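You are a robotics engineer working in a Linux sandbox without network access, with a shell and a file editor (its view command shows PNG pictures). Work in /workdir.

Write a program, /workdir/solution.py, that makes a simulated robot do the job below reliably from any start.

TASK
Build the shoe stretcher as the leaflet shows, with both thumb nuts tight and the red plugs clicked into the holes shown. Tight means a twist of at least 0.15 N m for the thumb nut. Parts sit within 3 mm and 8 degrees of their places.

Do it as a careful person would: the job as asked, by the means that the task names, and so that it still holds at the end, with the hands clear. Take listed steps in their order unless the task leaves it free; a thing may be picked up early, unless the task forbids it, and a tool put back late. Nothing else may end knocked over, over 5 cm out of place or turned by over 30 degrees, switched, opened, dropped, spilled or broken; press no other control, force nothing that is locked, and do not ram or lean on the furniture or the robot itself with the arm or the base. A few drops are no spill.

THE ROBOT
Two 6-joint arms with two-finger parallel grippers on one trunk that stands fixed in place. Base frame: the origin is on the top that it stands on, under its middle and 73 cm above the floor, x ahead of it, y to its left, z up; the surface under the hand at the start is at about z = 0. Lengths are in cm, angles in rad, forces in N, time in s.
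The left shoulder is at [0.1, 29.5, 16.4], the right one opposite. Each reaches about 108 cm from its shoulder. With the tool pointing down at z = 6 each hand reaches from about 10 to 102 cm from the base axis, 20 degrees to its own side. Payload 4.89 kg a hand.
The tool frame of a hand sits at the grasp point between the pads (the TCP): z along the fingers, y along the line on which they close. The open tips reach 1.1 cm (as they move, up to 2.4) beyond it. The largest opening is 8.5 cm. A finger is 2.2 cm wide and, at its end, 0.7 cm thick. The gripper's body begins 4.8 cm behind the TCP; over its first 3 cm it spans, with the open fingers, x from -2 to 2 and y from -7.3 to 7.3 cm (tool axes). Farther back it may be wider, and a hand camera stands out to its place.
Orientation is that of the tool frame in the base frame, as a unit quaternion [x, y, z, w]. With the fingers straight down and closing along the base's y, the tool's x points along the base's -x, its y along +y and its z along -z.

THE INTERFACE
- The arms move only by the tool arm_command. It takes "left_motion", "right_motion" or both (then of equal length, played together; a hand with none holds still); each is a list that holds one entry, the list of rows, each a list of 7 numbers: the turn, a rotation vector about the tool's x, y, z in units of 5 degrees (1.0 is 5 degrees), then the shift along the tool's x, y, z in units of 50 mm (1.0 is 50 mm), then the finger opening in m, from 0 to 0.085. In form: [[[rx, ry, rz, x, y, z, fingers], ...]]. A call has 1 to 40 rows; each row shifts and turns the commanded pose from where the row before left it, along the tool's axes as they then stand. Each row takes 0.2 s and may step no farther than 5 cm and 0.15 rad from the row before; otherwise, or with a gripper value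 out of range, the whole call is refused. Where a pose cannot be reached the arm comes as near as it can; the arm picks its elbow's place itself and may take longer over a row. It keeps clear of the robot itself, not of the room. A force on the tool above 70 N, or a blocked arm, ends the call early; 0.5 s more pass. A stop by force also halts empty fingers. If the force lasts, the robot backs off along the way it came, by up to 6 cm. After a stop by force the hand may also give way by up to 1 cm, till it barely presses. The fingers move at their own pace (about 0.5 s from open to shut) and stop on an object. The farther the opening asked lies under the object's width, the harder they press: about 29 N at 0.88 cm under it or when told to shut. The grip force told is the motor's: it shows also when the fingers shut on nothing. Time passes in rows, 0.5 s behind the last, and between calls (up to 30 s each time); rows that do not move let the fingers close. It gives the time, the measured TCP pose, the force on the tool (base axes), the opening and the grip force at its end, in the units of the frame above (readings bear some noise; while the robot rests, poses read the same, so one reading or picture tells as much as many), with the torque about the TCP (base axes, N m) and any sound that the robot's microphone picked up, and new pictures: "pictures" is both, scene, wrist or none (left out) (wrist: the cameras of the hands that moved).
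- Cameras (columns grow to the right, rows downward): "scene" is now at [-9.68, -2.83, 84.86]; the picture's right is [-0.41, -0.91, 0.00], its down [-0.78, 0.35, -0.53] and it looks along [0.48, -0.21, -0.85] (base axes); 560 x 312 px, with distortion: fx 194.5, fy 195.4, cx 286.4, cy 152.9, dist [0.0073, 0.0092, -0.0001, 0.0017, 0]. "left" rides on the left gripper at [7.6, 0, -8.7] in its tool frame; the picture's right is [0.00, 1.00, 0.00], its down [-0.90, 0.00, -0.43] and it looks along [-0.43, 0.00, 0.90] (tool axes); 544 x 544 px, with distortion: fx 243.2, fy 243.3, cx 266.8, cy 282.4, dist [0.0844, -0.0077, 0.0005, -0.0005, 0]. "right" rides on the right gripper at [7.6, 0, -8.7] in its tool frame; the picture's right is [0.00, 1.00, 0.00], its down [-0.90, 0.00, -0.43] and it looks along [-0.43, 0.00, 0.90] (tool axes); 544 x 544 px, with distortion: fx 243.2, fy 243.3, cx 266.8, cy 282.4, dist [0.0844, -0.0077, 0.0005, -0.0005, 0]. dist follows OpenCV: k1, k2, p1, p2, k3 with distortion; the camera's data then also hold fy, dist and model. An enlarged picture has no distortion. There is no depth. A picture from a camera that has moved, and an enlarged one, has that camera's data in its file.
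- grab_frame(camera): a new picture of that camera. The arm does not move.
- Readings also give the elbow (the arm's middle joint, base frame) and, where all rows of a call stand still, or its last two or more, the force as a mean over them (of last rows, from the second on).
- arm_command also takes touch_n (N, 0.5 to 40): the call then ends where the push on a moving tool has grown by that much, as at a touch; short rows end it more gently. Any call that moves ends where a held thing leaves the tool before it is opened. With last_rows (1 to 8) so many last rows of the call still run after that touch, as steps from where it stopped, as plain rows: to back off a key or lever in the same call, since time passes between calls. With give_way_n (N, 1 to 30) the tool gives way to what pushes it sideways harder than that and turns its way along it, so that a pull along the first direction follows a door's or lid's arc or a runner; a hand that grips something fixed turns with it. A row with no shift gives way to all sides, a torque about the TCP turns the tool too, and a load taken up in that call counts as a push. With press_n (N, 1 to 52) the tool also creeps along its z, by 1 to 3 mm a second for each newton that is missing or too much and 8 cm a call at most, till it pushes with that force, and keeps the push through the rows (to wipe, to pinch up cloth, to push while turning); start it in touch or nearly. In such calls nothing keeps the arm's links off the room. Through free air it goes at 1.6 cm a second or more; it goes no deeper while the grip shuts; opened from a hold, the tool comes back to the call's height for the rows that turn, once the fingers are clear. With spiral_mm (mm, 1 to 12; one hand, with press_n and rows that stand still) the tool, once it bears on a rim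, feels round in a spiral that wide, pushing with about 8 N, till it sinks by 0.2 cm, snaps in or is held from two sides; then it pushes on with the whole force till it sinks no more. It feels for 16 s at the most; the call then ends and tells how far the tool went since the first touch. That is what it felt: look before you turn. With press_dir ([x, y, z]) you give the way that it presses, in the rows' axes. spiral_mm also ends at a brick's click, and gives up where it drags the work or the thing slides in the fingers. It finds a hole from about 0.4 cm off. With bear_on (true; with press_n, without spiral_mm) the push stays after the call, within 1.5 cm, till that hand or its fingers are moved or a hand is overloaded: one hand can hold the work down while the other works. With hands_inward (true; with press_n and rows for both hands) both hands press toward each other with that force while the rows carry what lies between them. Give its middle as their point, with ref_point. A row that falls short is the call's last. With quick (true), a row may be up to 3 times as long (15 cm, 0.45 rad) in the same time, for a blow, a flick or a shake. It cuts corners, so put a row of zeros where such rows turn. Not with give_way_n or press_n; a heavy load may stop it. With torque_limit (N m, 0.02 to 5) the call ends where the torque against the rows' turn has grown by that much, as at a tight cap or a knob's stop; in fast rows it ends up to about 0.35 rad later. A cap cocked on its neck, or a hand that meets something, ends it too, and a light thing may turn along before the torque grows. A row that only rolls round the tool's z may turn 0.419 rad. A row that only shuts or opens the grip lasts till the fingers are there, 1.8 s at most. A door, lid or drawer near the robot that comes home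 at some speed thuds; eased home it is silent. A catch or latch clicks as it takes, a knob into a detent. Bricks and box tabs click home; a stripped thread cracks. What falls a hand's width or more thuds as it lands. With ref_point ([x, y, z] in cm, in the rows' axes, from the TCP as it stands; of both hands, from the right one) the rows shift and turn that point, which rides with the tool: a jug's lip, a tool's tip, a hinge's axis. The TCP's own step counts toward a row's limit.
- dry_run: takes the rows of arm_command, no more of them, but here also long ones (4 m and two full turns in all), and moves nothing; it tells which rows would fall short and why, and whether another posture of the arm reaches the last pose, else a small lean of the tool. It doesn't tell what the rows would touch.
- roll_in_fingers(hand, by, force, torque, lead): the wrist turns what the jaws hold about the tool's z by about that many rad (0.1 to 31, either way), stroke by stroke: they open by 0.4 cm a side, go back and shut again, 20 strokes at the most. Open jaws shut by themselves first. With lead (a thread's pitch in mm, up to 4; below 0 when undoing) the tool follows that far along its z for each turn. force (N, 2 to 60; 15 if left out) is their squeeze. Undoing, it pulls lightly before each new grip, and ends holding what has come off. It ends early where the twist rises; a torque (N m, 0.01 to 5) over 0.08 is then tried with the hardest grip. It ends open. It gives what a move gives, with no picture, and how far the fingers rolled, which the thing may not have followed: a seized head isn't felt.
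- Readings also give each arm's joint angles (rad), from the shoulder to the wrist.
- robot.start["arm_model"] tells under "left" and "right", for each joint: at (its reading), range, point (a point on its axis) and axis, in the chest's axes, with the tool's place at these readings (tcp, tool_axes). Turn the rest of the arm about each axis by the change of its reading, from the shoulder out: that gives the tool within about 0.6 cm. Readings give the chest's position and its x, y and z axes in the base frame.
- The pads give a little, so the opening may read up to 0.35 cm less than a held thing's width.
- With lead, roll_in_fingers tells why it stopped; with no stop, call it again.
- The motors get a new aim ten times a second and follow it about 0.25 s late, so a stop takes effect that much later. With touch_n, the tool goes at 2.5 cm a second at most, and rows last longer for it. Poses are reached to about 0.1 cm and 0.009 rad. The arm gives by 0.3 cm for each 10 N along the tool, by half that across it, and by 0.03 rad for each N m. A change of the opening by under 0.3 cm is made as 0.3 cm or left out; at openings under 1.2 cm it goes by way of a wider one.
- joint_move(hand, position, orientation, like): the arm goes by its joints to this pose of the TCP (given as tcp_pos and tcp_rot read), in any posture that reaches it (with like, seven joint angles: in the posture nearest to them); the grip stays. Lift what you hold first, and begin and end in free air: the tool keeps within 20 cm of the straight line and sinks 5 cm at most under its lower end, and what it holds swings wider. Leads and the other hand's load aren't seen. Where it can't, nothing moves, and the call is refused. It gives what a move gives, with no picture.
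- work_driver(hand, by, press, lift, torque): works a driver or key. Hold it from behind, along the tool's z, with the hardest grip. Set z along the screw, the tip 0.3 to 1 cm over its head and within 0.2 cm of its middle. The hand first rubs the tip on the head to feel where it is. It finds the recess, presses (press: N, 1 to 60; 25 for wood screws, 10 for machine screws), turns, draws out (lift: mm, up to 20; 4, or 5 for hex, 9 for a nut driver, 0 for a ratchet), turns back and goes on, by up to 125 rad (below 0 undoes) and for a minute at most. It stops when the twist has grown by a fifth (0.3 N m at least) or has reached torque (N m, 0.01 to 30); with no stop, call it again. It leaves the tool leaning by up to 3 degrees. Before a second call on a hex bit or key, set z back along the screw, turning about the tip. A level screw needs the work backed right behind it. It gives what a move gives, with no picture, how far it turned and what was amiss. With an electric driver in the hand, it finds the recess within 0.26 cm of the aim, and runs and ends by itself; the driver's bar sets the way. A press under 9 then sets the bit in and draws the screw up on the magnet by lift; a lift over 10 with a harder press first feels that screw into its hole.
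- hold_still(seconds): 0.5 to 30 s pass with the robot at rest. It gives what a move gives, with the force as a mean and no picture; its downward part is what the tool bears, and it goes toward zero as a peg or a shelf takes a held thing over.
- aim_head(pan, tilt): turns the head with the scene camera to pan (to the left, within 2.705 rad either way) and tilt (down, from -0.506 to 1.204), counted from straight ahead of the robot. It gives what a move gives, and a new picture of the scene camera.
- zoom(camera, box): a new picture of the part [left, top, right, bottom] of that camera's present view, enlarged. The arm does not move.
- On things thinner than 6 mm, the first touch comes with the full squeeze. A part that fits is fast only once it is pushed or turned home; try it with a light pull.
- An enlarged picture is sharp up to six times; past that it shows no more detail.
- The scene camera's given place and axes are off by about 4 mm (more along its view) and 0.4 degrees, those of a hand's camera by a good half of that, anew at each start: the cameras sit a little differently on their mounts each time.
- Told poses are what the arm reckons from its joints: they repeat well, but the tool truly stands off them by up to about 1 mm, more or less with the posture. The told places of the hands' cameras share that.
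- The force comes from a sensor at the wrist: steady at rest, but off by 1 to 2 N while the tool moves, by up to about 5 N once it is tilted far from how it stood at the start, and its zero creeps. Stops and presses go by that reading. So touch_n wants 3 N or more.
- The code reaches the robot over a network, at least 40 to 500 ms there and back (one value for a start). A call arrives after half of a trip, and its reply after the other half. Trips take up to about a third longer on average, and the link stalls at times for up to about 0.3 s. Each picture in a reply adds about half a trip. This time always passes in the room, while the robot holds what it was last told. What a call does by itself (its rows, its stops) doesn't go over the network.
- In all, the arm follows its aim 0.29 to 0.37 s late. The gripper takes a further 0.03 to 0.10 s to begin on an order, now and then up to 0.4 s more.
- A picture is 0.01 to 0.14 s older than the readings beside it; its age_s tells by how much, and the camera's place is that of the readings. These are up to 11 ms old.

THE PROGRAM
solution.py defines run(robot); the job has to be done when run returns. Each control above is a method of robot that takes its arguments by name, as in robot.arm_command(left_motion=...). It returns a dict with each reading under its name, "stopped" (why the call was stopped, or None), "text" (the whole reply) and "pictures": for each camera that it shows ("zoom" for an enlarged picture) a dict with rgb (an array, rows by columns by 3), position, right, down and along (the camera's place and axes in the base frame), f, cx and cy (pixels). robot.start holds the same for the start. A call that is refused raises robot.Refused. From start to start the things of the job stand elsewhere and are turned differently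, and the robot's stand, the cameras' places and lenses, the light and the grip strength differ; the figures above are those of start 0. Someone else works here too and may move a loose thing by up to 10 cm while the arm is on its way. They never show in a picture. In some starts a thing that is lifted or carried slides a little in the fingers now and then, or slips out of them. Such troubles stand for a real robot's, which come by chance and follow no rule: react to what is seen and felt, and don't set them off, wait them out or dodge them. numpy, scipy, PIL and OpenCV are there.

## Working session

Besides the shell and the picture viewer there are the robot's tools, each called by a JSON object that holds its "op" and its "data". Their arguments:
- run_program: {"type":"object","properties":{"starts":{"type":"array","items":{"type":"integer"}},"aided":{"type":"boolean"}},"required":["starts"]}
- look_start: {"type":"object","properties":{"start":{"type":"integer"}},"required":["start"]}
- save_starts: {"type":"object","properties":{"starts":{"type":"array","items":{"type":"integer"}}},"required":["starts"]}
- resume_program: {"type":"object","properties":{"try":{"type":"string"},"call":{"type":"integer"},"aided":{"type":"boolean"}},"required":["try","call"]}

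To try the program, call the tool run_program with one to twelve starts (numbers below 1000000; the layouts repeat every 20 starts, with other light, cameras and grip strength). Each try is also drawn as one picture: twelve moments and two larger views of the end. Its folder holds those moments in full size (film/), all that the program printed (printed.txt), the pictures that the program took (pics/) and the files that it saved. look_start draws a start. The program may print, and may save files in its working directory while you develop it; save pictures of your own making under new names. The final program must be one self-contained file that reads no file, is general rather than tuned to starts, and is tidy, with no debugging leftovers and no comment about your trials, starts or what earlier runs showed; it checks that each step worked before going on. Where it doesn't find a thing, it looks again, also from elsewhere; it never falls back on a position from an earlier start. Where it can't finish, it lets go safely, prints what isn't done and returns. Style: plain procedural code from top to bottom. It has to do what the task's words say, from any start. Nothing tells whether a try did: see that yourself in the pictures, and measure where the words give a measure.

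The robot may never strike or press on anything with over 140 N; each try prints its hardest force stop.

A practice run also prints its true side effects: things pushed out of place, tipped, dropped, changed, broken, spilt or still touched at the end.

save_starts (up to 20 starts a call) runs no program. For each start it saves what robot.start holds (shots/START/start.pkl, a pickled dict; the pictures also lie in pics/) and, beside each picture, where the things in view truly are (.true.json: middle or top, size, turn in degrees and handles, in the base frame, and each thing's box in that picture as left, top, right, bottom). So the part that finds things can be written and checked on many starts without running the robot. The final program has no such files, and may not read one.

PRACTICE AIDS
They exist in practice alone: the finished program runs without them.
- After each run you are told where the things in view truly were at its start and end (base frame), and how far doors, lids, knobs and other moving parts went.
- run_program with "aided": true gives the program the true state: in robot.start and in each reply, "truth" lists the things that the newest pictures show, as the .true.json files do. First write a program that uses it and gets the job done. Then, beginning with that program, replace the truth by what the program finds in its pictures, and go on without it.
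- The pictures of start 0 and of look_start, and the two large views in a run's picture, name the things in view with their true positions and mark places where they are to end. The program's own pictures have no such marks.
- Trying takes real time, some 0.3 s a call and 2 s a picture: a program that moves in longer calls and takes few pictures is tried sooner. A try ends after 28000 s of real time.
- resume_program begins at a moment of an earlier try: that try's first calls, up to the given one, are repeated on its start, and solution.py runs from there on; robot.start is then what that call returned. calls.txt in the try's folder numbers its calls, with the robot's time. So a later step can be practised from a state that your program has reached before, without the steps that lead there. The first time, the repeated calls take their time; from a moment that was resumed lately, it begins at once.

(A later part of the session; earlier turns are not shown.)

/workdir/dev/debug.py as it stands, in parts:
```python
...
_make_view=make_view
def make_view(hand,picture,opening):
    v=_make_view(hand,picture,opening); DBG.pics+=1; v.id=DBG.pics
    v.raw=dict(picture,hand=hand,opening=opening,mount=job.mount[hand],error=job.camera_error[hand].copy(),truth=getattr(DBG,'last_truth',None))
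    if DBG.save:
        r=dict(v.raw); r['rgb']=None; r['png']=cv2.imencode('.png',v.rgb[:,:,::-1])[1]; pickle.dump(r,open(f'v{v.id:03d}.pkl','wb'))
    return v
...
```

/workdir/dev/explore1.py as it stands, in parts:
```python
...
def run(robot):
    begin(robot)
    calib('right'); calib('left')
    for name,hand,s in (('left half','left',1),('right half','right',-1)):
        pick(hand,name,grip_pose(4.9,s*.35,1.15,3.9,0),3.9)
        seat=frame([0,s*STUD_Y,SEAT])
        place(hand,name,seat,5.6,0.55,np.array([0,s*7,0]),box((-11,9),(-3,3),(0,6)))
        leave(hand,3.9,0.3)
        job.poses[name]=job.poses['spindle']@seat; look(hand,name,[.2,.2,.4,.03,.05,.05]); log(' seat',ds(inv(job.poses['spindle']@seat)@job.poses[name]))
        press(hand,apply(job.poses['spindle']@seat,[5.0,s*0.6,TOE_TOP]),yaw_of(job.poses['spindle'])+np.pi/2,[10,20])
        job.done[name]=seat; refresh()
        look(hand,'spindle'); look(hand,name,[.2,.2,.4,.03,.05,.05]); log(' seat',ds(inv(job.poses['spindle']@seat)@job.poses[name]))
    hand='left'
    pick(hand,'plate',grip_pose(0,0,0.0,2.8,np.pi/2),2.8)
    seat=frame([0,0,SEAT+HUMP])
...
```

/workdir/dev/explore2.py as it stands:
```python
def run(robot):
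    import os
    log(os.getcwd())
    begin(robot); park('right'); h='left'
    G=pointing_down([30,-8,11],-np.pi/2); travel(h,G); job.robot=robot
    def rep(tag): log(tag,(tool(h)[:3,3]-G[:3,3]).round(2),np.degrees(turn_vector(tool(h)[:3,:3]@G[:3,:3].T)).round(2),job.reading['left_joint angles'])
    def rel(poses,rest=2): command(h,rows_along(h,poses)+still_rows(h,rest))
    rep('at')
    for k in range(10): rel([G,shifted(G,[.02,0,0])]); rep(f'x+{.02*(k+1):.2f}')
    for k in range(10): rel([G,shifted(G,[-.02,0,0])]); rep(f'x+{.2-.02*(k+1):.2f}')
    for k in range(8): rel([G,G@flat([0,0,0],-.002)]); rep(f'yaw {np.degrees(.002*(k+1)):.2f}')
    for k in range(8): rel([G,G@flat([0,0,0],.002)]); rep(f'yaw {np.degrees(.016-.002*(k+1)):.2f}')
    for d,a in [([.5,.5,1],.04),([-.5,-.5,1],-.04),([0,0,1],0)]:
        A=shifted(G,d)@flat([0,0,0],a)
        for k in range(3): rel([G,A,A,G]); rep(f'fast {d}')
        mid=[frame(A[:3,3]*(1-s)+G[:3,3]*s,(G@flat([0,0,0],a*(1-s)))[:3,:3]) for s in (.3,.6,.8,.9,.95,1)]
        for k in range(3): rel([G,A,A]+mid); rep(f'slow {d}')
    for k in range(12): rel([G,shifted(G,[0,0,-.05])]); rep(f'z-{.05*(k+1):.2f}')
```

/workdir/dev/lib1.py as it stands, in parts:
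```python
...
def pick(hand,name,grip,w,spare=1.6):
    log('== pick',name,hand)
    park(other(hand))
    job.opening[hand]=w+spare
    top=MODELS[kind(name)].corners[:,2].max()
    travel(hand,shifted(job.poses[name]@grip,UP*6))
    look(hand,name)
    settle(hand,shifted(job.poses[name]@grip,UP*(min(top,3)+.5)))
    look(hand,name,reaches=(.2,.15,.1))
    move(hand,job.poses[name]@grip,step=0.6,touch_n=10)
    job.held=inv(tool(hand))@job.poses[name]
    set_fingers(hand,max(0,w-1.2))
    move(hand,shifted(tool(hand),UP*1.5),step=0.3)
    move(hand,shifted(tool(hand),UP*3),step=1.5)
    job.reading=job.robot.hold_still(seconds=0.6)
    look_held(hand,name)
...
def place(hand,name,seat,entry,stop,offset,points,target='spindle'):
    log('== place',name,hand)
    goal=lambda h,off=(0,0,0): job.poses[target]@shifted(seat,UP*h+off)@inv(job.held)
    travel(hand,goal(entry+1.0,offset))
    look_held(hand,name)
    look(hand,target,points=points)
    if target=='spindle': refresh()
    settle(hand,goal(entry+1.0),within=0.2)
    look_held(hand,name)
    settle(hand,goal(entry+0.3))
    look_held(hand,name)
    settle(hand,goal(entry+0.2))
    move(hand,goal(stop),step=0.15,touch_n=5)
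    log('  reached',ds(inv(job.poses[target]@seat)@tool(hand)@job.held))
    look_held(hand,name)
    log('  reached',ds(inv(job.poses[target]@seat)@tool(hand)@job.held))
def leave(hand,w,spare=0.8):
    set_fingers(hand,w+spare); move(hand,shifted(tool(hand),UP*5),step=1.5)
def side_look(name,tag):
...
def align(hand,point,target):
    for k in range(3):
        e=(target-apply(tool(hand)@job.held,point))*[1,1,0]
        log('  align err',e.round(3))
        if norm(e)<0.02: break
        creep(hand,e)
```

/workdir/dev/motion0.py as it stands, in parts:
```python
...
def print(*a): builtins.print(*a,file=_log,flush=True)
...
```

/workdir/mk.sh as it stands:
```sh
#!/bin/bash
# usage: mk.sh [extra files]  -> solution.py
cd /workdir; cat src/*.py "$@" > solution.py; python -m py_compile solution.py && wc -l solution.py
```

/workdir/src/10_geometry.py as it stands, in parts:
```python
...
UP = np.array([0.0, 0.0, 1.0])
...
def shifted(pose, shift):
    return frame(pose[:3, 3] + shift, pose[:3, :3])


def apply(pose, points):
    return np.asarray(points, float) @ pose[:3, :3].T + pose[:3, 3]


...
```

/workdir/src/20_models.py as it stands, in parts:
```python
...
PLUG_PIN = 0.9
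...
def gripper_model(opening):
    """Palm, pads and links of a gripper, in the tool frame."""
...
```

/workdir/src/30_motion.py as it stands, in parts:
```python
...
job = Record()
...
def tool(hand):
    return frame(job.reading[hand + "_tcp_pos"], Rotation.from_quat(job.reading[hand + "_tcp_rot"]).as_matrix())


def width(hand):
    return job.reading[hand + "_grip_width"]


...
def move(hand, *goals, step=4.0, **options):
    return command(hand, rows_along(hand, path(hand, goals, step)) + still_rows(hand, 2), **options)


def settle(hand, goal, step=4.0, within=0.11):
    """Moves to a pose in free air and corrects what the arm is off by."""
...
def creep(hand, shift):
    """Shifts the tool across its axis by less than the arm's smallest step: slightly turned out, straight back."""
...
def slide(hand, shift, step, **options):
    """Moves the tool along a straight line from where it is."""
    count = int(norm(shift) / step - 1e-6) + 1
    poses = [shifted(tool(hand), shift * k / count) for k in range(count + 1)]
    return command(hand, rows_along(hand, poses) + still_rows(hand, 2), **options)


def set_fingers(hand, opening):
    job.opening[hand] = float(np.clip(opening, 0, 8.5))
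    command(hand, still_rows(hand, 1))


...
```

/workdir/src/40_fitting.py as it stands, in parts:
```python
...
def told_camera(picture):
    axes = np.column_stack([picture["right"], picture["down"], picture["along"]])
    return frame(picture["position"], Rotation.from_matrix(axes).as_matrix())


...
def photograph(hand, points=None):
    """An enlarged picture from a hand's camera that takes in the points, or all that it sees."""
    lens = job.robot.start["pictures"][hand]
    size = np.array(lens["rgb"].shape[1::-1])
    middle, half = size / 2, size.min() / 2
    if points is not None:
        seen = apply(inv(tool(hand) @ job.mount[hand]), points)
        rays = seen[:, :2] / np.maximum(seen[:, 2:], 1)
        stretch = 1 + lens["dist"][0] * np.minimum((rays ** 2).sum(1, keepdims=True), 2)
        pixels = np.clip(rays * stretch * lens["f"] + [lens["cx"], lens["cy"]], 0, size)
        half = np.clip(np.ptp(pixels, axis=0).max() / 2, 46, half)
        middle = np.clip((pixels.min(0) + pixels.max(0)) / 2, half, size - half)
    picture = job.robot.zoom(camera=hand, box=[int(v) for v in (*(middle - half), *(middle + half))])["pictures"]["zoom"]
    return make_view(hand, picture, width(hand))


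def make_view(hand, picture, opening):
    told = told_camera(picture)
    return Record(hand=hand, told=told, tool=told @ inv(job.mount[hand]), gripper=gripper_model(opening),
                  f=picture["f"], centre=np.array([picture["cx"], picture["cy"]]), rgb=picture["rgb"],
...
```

```bash
cd /workdir; for s in 8 28; do grep -E "GRIP|PROBE|align|held change|spindle q.*moved|left the" runs/011_start$s/log.txt | tail -n +13 | awk '/PROBE \(/{n++; if(n%2==1) next} {print}' | cut -c1-130; done
```

```text
GRIP 4.9 1.15
  held change [-0.05  0.03  0.02] [-0.1  0.1 -0.1]
  held change [ 0.    0.01 -0.  ] [ 0.2 -0.  -0. ]
  fit017 v[13] spindle q 0.75 [28.87 -5.04  1.01] yaw -89.9 lean [-0.   0.3] | moved [ 0.03 -0.02 -0.  ] [-0.1 -0.   0. ]
  held change [ 0. -0. -0.] [-0.1 -0.  -0. ]
  align err [-0.    0.04 -0.  ]
  align err [-0.03 -0.01 -0.  ]
  align err [ 0.01 -0.01 -0.  ]
PROBE (0, 0) [ 0.02 -0.04  0.1 ] [ 0.02 -0.08  0.14]
PROBE (0, 0) [-0.01 -0.01 -0.08] [-0.03  0.36  0.51]
PROBE (0, 0) [-0.   -0.02 -0.34] [-0.21  0.09  0.44]
PROBE (0, 0) [-0.   -0.03 -0.51] [-0.11  0.28  0.39]
PROBE (0, 0) [-0.   -0.04 -0.68] [-0.16  0.19  0.52]
PROBE (0, 0) [ 0.01 -0.03 -0.89] [-0.15  0.09  0.66]
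  held change [-0.    0.01  0.  ] [ 0.   0.  -0.1]
PROBE end [ 0.06 -0.02 -0.87]
  held change [ 0.    0.01 -0.  ] [ 0.1 -0.  -0. ]
  fit021 v[17] spindle q 0.74 [28.87 -5.05  0.99] yaw -89.9 lean [-0.   0.4] | moved [ 0.01 -0.   -0.03] [-0. -0. -0.]
  held change [ 0. -0.  0.] [-0.1  0.  -0. ]
  align err [-0.03 -0.01 -0.  ]
  align err [-0.06  0.02 -0.  ]
  align err [ 0.09  0.   -0.  ]
PROBE (0.08, 0) [0.05 0.   0.07] [0.12 0.08 0.  ]
PROBE (0.08, 0) [ 0.03  0.01 -0.08] [-0.9   0.39  2.6 ]
PROBE (0.08, 0) [ 0.02 -0.01 -0.34] [-0.09  0.15  0.1 ]
PROBE (0.08, 0) [ 0.01 -0.03 -0.55] [0.38 0.28 0.12]
PROBE (0.08, 0) [ 0.01 -0.03 -0.72] [ 0.2   0.16 -0.1 ]
PROBE (0.08, 0) [ 0.03 -0.03 -0.87] [0.28 0.42 0.01]
  held change [-0.01  0.01  0.04] [-0.   0.4 -0.2]
PROBE end [ 0.1  -0.02 -0.81]
  held change [-0.    0.01  0.  ] [ 0.1  0.  -0. ]
  fit025 v[21] spindle q 0.76 [28.86 -5.11  1.  ] yaw -90.1 lean [-0.   0.4] | moved [ 0.06 -0.01  0.01] [ 0.   0.  -0.2]
  held change [ 0. -0. -0.] [-0. -0. -0.]
  align err [-0.    0.01 -0.  ]
PROBE (-0.08, 0) [-0.09 -0.04  0.05] [-0.11  0.1  -0.01]
PROBE (-0.08, 0) [-0.09 -0.04 -0.16] [ 0.12 -0.16  0.02]
PROBE (-0.08, 0) [-0.08 -0.02 -0.34] [ 0.   -0.16 -0.  ]
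PROBE (-0.08, 0) [-0.07 -0.04 -0.54] [ 0.07 -0.14  0.07]
PROBE (-0.08, 0) [-0.07 -0.06 -0.75] [ 0.09 -0.27  0.13]
PROBE (-0.08, 0) [-0.08 -0.05 -0.94] [ 0.02 -0.02  0.01]
  held change [ 0.    0.01 -0.  ] [ 0.  -0.  -0.1]
PROBE end [-0.01 -0.04 -0.91]
  held change [-0.    0.01  0.  ] [ 0.1 -0.  -0. ]
  fit029 v[25] spindle q 0.74 [28.86 -5.12  0.98] yaw -90.1 lean [-0.   0.4] | moved [ 0.01  0.   -0.02] [ 0. -0.  0.]
  held change [ 0. -0. -0.] [-0.  0. -0.]
  align err [-0.01 -0.02 -0.  ]
  align err [-0.01  0.03 -0.  ]
  align err [-0.03 -0.02 -0.  ]
PROBE (0, 0.08) [0.04 0.04 0.13] [-0.04 -0.14  0.18]
PROBE (0, 0.08) [ 0.01  0.03 -0.04] [-1.22 -0.03  2.83]
PROBE (0, 0.08) [ 0.01  0.02 -0.33] [ 0.03 -0.19  0.29]
PROBE (0, 0.08) [-0.01  0.05 -0.54] [-0.23 -0.26  0.27]
PROBE (0, 0.08) [-0.01  0.04 -0.74] [-0.21 -0.1   0.23]
PROBE (0, 0.08) [ 0.    0.04 -0.92] [-0.12 -0.18  0.48]
  held change [0.   0.01 0.  ] [ 0.   0.  -0.1]
PROBE end [ 0.09  0.04 -0.91]
  held change [-0.  0.  0.] [ 0. -0. -0.]
  fit033 v[29] spindle q 0.74 [28.86 -5.13  0.98] yaw -90.1 lean [-0.1  0.4] | moved [ 0.01 -0.   -0.  ] [-0. -0. -0.]
  held change [-0. -0.  0.] [-0.1  0.  -0. ]
  align err [-0.01  0.01 -0.  ]
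PROBE (0, -0.08) [ 0.02 -0.13  0.1 ] [ 0.1  -0.06 -0.17]
PROBE (0, -0.08) [ 0.02 -0.11  0.03] [ 0.22 -0.15  3.45]
PROBE (0, -0.08) [ 0.04 -0.12 -0.14] [ 0.61 -0.11  4.22]
PROBE (0, -0.08) [-0.03 -0.12 -0.52] [ 0.33  0.7  -0.33]
PROBE (0, -0.08) [-0.01 -0.1  -0.68] [ 0.16  0.35 -0.1 ]
PROBE (0, -0.08) [-0.02 -0.1  -0.96] [-0.1   0.27 -0.07]
  held change [-0.07  0.01  0.34] [-0.   3.3 -0.1]
PROBE end [-0.05 -0.07 -0.59]
GRIP 0.6 2.7
  held change [0.08 0.1  0.05] [-0.  -0.1 -0.4]
  held change [-0.01  0.    0.01] [ 0.  0. -0.]
  fit017 v[13] spindle q 0.72 [28.96 -5.04  0.98] yaw -90.1 lean [-0.   0.4] | moved [ 0.02 -0.01 -0.03] [-0.1 -0.1  0. ]
  held change [-0.01 -0.    0.01] [-0.  0. -0.]
  align err [-0.07 -0.08 -0.  ]
  align err [-0.02 -0.02 -0.  ]
  align err [ 0.06 -0.   -0.  ]
PROBE (0, 0) [ 0.02 -0.02  0.07] [0.18 0.2  0.07]
PROBE (0, 0) [-0.   -0.04 -0.13] [0.37 0.04 0.04]
PROBE (0, 0) [ 0.02 -0.01 -0.33] [0.34 0.34 0.05]
PROBE (0, 0) [-0.   -0.02 -0.53] [0.24 0.45 0.08]
PROBE (0, 0) [-0.    0.01 -0.71] [ 0.18 -0.09  0.2 ]
PROBE (0, 0) [-0.03 -0.03 -0.9 ] [0.19 0.14 0.01]
  held change [-0.    0.01 -0.  ] [ 0.   0.1 -0.2]
PROBE end [-0.08 -0.02 -0.91]
  held change [ 0.  0. -0.] [ 0. -0. -0.]
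  fit021 v[17] spindle q 0.71 [28.96 -5.02  0.98] yaw -90.1 lean [-0.   0.4] | moved [-0.02  0.    0.  ] [-0.  0. -0.]
  held change [-0. -0.  0.] [-0.1  0.  -0. ]
  align err [ 0.01  0.03 -0.  ]
  align err [-0.07  0.01 -0.  ]
  align err [ 0.06 -0.02 -0.  ]
PROBE (0.08, 0) [ 0.09 -0.    0.04] [ 0.61 -0.04  0.23]
PROBE (0.08, 0) [ 0.06 -0.02 -0.12] [0.65 0.25 0.11]
PROBE (0.08, 0) [ 0.04  0.   -0.29] [ 0.46  0.39 -0.03]
PROBE (0.08, 0) [ 0.05 -0.01 -0.54] [0.54 0.73 0.26]
PROBE (0.08, 0) [ 0.09 -0.06 -0.72] [0.8  0.7  0.58]
PROBE (0.08, 0) [ 0.1  -0.05 -0.94] [0.55 0.48 0.63]
  held change [-0.    0.01  0.  ] [ 0.   0.1 -0.2]
PROBE end [ 0.02 -0.08 -0.95]
  held change [ 0.  0. -0.] [ 0.  0. -0.]
  fit025 v[21] spindle q 0.72 [28.94 -5.02  0.97] yaw -90.2 lean [-0.1  0.4] | moved [-0.   -0.02 -0.01] [ 0. -0. -0.]
  held change [-0. -0.  0.] [-0.  0. -0.]
  align err [-0.04  0.06 -0.  ]
  align err [ 0.01 -0.02 -0.  ]
  align err [ 0.02 -0.01 -0.  ]
PROBE (-0.08, 0) [-0.12 -0.03  0.1 ] [-0.03  0.04 -0.12]
PROBE (-0.08, 0) [-0.13 -0.01  0.02] [-0.19 -0.41  4.03]
PROBE (-0.08, 0) [-0.04 -0.04 -0.01] [ 0.2  -1.14  8.28]
  held change [-0.09  0.01  0.05] [ 0.1  1.8 -0.2]
PROBE end [-0.19 -0.05  0.05]
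  held change [-0.  0.  0.] [ 0.   0.1 -0. ]
  fit029 v[25] spindle q 0.72 [28.96 -5.05  0.97] yaw -90.1 lean [-0.1  0.4] | moved [0.02 0.02 0.01] [-0. -0.  0.]
  held change [-0. -0.  0.] [-0.  0. -0.]
  align err [-0.09 -0.02 -0.  ]
  align err [ 0.04  0.04 -0.  ]
  align err [ 0.03 -0.02 -0.  ]
PROBE (0, 0.08) [0.03 0.1  0.08] [-0.45  0.07  0.15]
PROBE (0, 0.08) [ 0.03  0.09 -0.08] [-0.37 -0.01  0.59]
PROBE (0, 0.08) [ 0.03  0.1  -0.28] [-0.11 -0.19  0.66]
PROBE (0, 0.08) [ 0.02  0.11 -0.48] [0.01 0.14 0.57]
PROBE (0, 0.08) [ 0.05  0.09 -0.69] [0.02 0.08 0.7 ]
PROBE (0, 0.08) [ 0.03  0.07 -0.9 ] [0.26 0.33 0.96]
  held change [-0.01  0.    0.01] [-0.   0.1 -0.1]
PROBE end [-0.04  0.05 -0.9 ]
  held change [ 0.    0.01 -0.01] [ 0.1 -0.  -0. ]
  fit033 v[29] spindle q 0.71 [28.96 -5.01  0.99] yaw -90.1 lean [-0.   0.4] | moved [-0.03 -0.    0.02] [ 0.  0. -0.]
  held change [-0.01 -0.    0.01] [-0.  0. -0.]
  align err [-0.08 -0.01 -0.  ]
  align err [-0.07  0.07 -0.  ]
  align err [ 0.1  -0.08 -0.  ]
PROBE (0, -0.08) [ 0.02 -0.07  0.04] [ 0.32  0.18 -0.25]
PROBE (0, -0.08) [ 0.03 -0.04 -0.15] [ 0.61  0.84 -0.36]
PROBE (0, -0.08) [ 0.02 -0.04 -0.32] [ 0.36  0.32 -0.44]
PROBE (0, -0.08) [ 0.11 -0.06 -0.6 ] [-0.21  0.71  0.05]
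PROBE (0, -0.08) [ 0.09 -0.08 -0.78] [ 0.01 -0.01  0.15]
PROBE (0, -0.08) [ 0.07 -0.06 -0.96] [ 0.54 -0.18  0.2 ]
  held change [-0. -0.  0.] [-0.   0.1 -0.1]
PROBE end [ 0.02 -0.1  -0.99]
```

```bash
cd /workdir; for s in 48 68 88 108; do echo == $s; grep -E "GRIP|PROBE|held change|left the" runs/011_start$s/log.txt | python -c "
import sys,re
mx=0;first=None;last=None
for l in sys.stdin:
    if l.startswith('PROBE ('):
        a=re.findall(r'\[([^\]]*)\]',l); F=[float(x) for x in a[1].split()]; mx=max(mx,F[2]); first=first or a[0]; last=a[0]
    elif l.startswith('PROBE end'): print(first,'->',last,'maxF',mx,l.strip(),'|',ch); mx=0;first=None
    elif 'held change' in l:
        ch=l.strip()
        if first is None and max(abs(float(x)) for x in re.findall(r'-?\d+\.\d*',l))>0.25: print(ch)
    else: print(l.strip()[:200])
"; done; grep -E "fit01[3-6]" runs/011_start48/log.txt
```

```text
== 48
GRIP 2.2 2.3
held change [0.19 0.01 0.05] [0.4 0.5 0.5]
held change [0.11 0.03 0.04] [-0.2  0.6 -0.7]
held change [-0.01  0.08 -0.01] [-0.5 -0.2 -2.1]
 0.01 -0.05  0.14 ->  0.01 -0.04 -0.9  maxF 0.79 PROBE end [-0.03 -0.13 -1.  ] | held change [-0.04 -0.05 -0.14] [ 0.6 -2.6  1.2]
held change [ 0.01  0.04 -0.03] [ 0.4 -0.8 -1.4]
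held change [ 0.15 -0.09 -0.12] [ 0.5 -3.1  2.1]
 0.08 -0.11  0.11 -> -0.01 -0.12 -1.02 maxF 0.03 PROBE end [-0.32 -0.35 -0.74] | held change [-0.32 -0.2   0.3 ] [-0.1  6.8  4.1]
held change [ 0.08 -0.1   0.14] [0.7 2.4 2. ]
held change [-0.05 -0.11 -0.04] [-1.6 -0.9  0.7]
-0.06 -0.01  0.1  -> -0.06 -0.11 -1.03 maxF 0.74 PROBE end [ 0.03 -0.24 -0.96] | held change [ 0.1  -0.09  0.08] [-0.8  0.9  1.7]
held change [0.09 0.   0.05] [ 0.1  0.6 -0.8]
held change [ 0.18 -0.12 -0.01] [-1.4 -1.2  2.1]
0.02 0.05 0.12 ->  0.03  0.09 -0.91 maxF 0.23 PROBE end [ 0.34 -0.12 -0.94] | held change [ 0.31 -0.19 -0.05] [-1.7 -3.3  2.1]
held change [ 0.08 -0.01 -0.02] [-0.8 -1.   2.2]
held change [ 0.16 -0.12  0.01] [-1.3 -1.   0.8]
-0.02 -0.05  0.1  -> -0.01 -0.14 -1.01 maxF 0.6 PROBE end [ 0.02 -0.26 -0.97] | held change [ 0.02 -0.09  0.03] [-0.5  0.5  0. ]
== 68
GRIP 4.9 1.15
held change [-0.02  0.02 -0.01] [-0.1  0.2 -0.3]
0.01 0.03 0.09 ->  0.    0.04 -0.98 maxF 1.4 PROBE end [ 0.07  0.05 -0.94] | held change [ 0.    0.02 -0.  ] [ 0.  -0.  -0.2]
 0.15 -0.04  0.12 ->  0.19 -0.05 -1.03 maxF 3.25 PROBE end [ 0.15  0.02 -0.61] | held change [-0.1   0.05  0.4 ] [ 0.1  3.9 -0.6]
-0.15 -0.03  0.15 -> -0.15 -0.03 -0.97 maxF 0.11 PROBE end [-0.11 -0.02 -0.94] | held change [-0.  0. -0.] [-0.  -0.  -0.1]
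-0.01  0.08  0.22 -> -0.11  0.06 -0.92 maxF 1.0 PROBE end [-0.04  0.09 -0.94] | held change [ 0.02  0.01 -0.02] [ 0.1 -0.1 -0. ]
 0.01 -0.11  0.15 -> -0.03 -0.08 -0.97 maxF 3.13 PROBE end [ 0.04 -0.06 -0.86] | held change [-0.01  0.01  0.09] [ 0.1  1.  -0.1]
-0.01  0.07  0.18 ->  0.    0.11 -0.9  maxF 1.16 PROBE end [ 0.05  0.11 -0.87] | held change [ 0.  0. -0.] [-0. -0. -0.]
== 88
GRIP 0.6 2.7
held change [0.04 0.09 0.01] [-0.5 -0.1 -0.9]
 0.02 -0.06  0.18 ->  0.03 -0.06 -0.92 maxF 0.06 PROBE end [-0.03 -0.   -0.88] | held change [-0.    0.01  0.  ] [ 0.   0.1 -0.2]
 0.23 -0.03  0.13 ->  0.14 -0.01 -0.97 maxF 5.84 PROBE end [ 0.04 -0.01 -0.91] | held change [-0.06  0.01  0.04] [ 0.   1.3 -0.2]
-0.14 -0.1   0.17 -> -0.12 -0.09 -0.87 maxF 2.85 PROBE end [-0.16 -0.05 -0.87] | held change [ 0.  0. -0.] [-0.   0.1 -0.1]
-0.    0.17  0.18 ->  0.04  0.13 -0.96 maxF 3.39 PROBE end [-0.02  0.14 -0.95] | held change [-0.01  0.    0.01] [ 0.   0.2 -0.1]
 0.01 -0.13  0.17 ->  0.   -0.09 -0.95 maxF 1.48 PROBE end [-0.06 -0.07 -0.92] | held change [-0.01 -0.    0.01] [-0.1  0.3 -0.1]
0.06 0.21 0.18 ->  0.2   0.23 -0.09 maxF 7.6 PROBE end [-0.02  0.23  0.04] | held change [-0.18 -0.03  0.11] [-0.5  3.8  0.1]
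== 108
GRIP 2.2 2.3
0.05 0.05 0.2  ->  0.02  0.06 -0.95 maxF 0.28 PROBE end [-0.01  0.03 -0.96] | held change [-0.  0.  0.] [-0.1  0.1 -0.1]
 0.14 -0.03  0.21 ->  0.13 -0.03 -0.94 maxF 0.72 PROBE end [ 0.07 -0.04 -0.96] | held change [-0.01  0.    0.  ] [-0.1  0.1 -0.1]
-0.09 -0.06  0.24 -> -0.1  -0.02 -0.93 maxF 1.35 PROBE end [-0.17 -0.04 -0.94] | held change [-0. -0. -0.] [-0.1  0.1 -0.1]
0.   0.07 0.18 -> -0.03  0.14 -0.96 maxF 0.21 PROBE end [-0.07  0.1  -0.99] | held change [-0.  0.  0.] [-0.1  0.1 -0.1]
-0.08 -0.14  0.12 ->  0.06 -0.11 -0.83 maxF 6.41 PROBE end [-0.05 -0.03 -1.08] | held change [-0.06  0.06 -0.22] [-0.2 -0.5 -0.3]
held change [-0.21 -0.05  0.07] [-0.5  2.3  0.8]
held change [ 0.19  0.   -0.05] [-0.4  1.3 -1.2]
0.04 0.17 0.12 ->  0.1   0.22 -1.   maxF 0.69 PROBE end [ 0.15  0.25 -1.32] | held change [ 0.1   0.04 -0.28] [ 0.5 -1.9 -0.4]
  fit013 v[9] left half q 0.03 [29.36 31.67  1.  ] yaw -92.7 lean [-0. -0.] | moved [-0.09  0.31  0.  ] [ 0.  -0.  -6.7]
  fit014 v[10] left half q 0.03 [29.31 31.56  1.  ] yaw -91.5 lean [-0.  0.] | moved [ 0.11 -0.04  0.  ] [-0.  -0.   1.2]
  fit015 v[11] left half q 0.12 [29.3  31.34  5.56] yaw -91.0 lean [ 0.5 -0.5] | moved [0.19 0.01 0.05] [0.4 0.5 0.5]
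  fit016 v[12] left half q 0.08 [38.05 -5.15  7.93] yaw -91.2 lean [0.7 0.3] | moved [0.11 0.03 0.04] [-0.2  0.6 -0.7]
```

```bash
cd /workdir; python - <<'E'
s=open('src/40_fitting.py').read()
s=s.replace('''    return make_view(hand, picture, width(hand))


def make_view(hand, picture, opening):
    told = told_camera(picture)
    return Record(hand=hand, told=told, tool=told @ inv(job.mount[hand]), gripper=gripper_model(opening),''','''    return make_view(hand, picture, tool(hand), width(hand))


def make_view(hand, picture, tool_pose, opening):
    return Record(hand=hand, told=told_camera(picture), tool=tool_pose, gripper=gripper_model(opening),''')
open('src/40_fitting.py','w').write(s)
s=open('dev/debug.py').read()
s=s.replace('def make_view(hand,picture,opening):\n    v=_make_view(hand,picture,opening);','def make_view(hand,picture,tool_pose,opening):\n    v=_make_view(hand,picture,tool_pose,opening);').replace('opening=opening,mount','opening=opening,tool=tool_pose,mount')
open('dev/debug.py','w').write(s)
s=open('dev/lib1.py').read()
s=s.replace('''    for k in range(3):
        e=(target''','''    for k in range(8):
        e=(target''').replace('if norm(e)<0.02: break\n        creep(hand,e)','if norm(e)<0.04: break\n        creep(hand,e*0.6)')
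s=s.replace('''    settle(hand,goal(entry+0.2))
    move(hand,goal(stop),step=0.15,touch_n=5)''','''    align(hand,[0,0,-PLUG_PIN if 'plug' in name else 0],apply(job.poses[target]@seat,[0,0,0]))
    slide(hand,UP*(goal(stop)[2,3]-tool(hand)[2,3]),0.15,touch_n=6)''')
s=s.replace("    set_fingers(hand,w+spare); move(hand,shifted(tool(hand),UP*5),step=1.5)","    set_fingers(hand,w+spare); slide(hand,UP*5,1.5)")
s=s.replace("move(hand,job.poses[name]@grip,step=0.6,touch_n=10)","move(hand,job.poses[name]@grip,step=0.6,touch_n=10); pre=inv(tool(hand))@job.poses[name]")
open('dev/lib1.py','w').write(s)
s=open('dev/explore1.py').read()
s=s[s.index('def run'):]
s=s.replace("place(hand,name,seat,5.6,0.55,","place(hand,name,seat,5.52,0.3,")
open('dev/explore1.py','w').write(s)
E
python - <<'E'
exec(open('/workdir/src/10_geometry.py').read())
import pickle,glob
E
./mk.sh dev/debug.py dev/lib1.py dev/explore1.py
```

```text
754 solution.py
```

{"op": "run_program", "data": {"starts": [8,28,68], "aided": true}}

```text
start 8: the program ran to its end; ended at 647 s after 302 calls; force stops 0; side effects: none; picture: runs/012_start8/film.png
truly, at the start (base frame, cm): stretcher spindle middle [29.0, -0.5, 4.0], turned -90.0 degrees; left wooden toe half middle [29.8, 25.9, 3.1], turned -86.0 degrees; right wooden toe half middle [24.4, -26.9, 3.1], turned -105.0 degrees; brass hinge plate middle [42.5, 7.0, 1.9], turned -90.0 degrees; wooden heel block middle [41.0, -1.8, 3.1], turned -18.0 degrees; thumb nut middle [37.2, 16.6, 1.7], turned -124.0 degrees; thumb nut middle [45.3, 30.0, 1.7], turned 101.0 degrees; stretcher leaflet middle [61.6, -5.2, 13.3], turned -89.0 degrees; drilled plug block middle [40.5, -29.0, 1.9], turned -90.0 degrees; blue work board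 middle [34.5, -3.0, 0.9], turned -90.0 degrees
truly, at the end (base frame, cm): stretcher spindle middle [29.3, 0.0, 4.0], turned -93.0 degrees; left wooden toe half middle [31.1, -10.3, 3.5], turned -93.0 degrees; right wooden toe half middle [24.9, -32.1, 3.1], turned -106.0 degrees; brass hinge plate middle [42.6, 8.2, 1.7], turned -90.0 degrees; wooden heel block middle [29.6, 4.9, 3.5], turned -93.0 degrees; thumb nut middle [31.1, -4.6, 6.4], turned -40.0 degrees; thumb nut middle [23.3, -11.0, 1.7], turned 32.0 degrees; red bunion plug middle [25.0, -12.4, 1.8], turned -119.0 degrees; red bunion plug middle [29.4, -21.5, 1.9], turned -29.0 degrees; drilled plug block middle [40.5, -29.0, 1.9], turned -90.0 degrees

start 28: the program ran to its end; ended at 700 s after 300 calls; force stops 0; side effects: none; picture: runs/012_start28/film.png
truly, at the start (base frame, cm): stretcher spindle middle [29.0, -0.5, 4.0], turned -90.0 degrees; left wooden toe half middle [29.8, 25.9, 3.1], turned -86.0 degrees; right wooden toe half middle [24.4, -26.9, 3.1], turned -105.0 degrees; brass hinge plate middle [42.5, 7.0, 1.9], turned -90.0 degrees; wooden heel block middle [41.0, -1.8, 3.1], turned -18.0 degrees; thumb nut middle [37.2, 16.6, 1.7], turned -124.0 degrees; thumb nut middle [45.3, 30.0, 1.7], turned 101.0 degrees; stretcher leaflet middle [61.6, -5.2, 13.3], turned -89.0 degrees; drilled plug block middle [40.5, -29.0, 1.9], turned -90.0 degrees
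truly, at the end (base frame, cm): stretcher spindle middle [28.6, -0.2, 4.0], turned -93.0 degrees; left wooden toe half middle [30.7, -10.6, 3.5], turned -93.0 degrees; right wooden toe half middle [25.8, -10.3, 3.5], turned -93.0 degrees; brass hinge plate middle [42.6, 7.5, 1.9], turned -90.0 degrees; wooden heel block middle [28.9, 4.7, 3.5], turned -93.0 degrees; thumb nut middle [42.9, 12.8, 1.7], turned -123.0 degrees; thumb nut middle [26.3, -4.6, 6.4], turned -176.0 degrees; red bunion plug middle [26.0, -13.0, 4.2], turned -90.0 degrees; red bunion plug middle [29.5, -15.6, 4.2], turned -89.0 degrees; drilled plug block middle [40.5, -29.0, 1.9], turned -90.0 degrees

start 68: the program ran to its end; ended at 896 s after 294 calls; force stops 0; side effects: none; picture: runs/012_start68/film.png
truly, at the start (base frame, cm): stretcher spindle middle [29.0, -0.5, 4.0], turned -90.0 degrees; left wooden toe half middle [29.8, 25.9, 3.1], turned -86.0 degrees; right wooden toe half middle [24.4, -26.8, 3.1], turned -105.0 degrees; brass hinge plate middle [42.5, 7.0, 1.9], turned -90.0 degrees; wooden heel block middle [41.0, -1.8, 3.1], turned -18.0 degrees; thumb nut middle [37.2, 16.6, 1.7], turned -124.0 degrees; thumb nut middle [45.3, 30.0, 1.7], turned 101.0 degrees; stretcher leaflet middle [61.6, -5.2, 13.3], turned -89.0 degrees; drilled plug block middle [40.5, -29.0, 1.9], turned -90.0 degrees
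truly, at the end (base frame, cm): stretcher spindle middle [29.1, -0.5, 4.0], turned -96.0 degrees; left wooden toe half middle [30.5, -11.1, 3.5], turned -96.0 degrees; right wooden toe half middle [25.6, -10.4, 3.5], turned -97.0 degrees; brass hinge plate middle [42.6, 7.7, 1.9], turned -94.0 degrees; wooden heel block middle [29.6, 4.3, 3.5], turned -96.0 degrees; thumb nut middle [30.7, -5.2, 6.4], turned -46.0 degrees; thumb nut middle [26.5, -4.8, 6.4], turned -179.0 degrees; red bunion plug middle [25.6, -13.0, 4.3], turned -87.0 degrees; red bunion plug middle [29.1, -16.0, 4.2], turned -86.0 degrees; drilled plug block middle [40.5, -29.0, 1.9], turned -90.0 degrees
```

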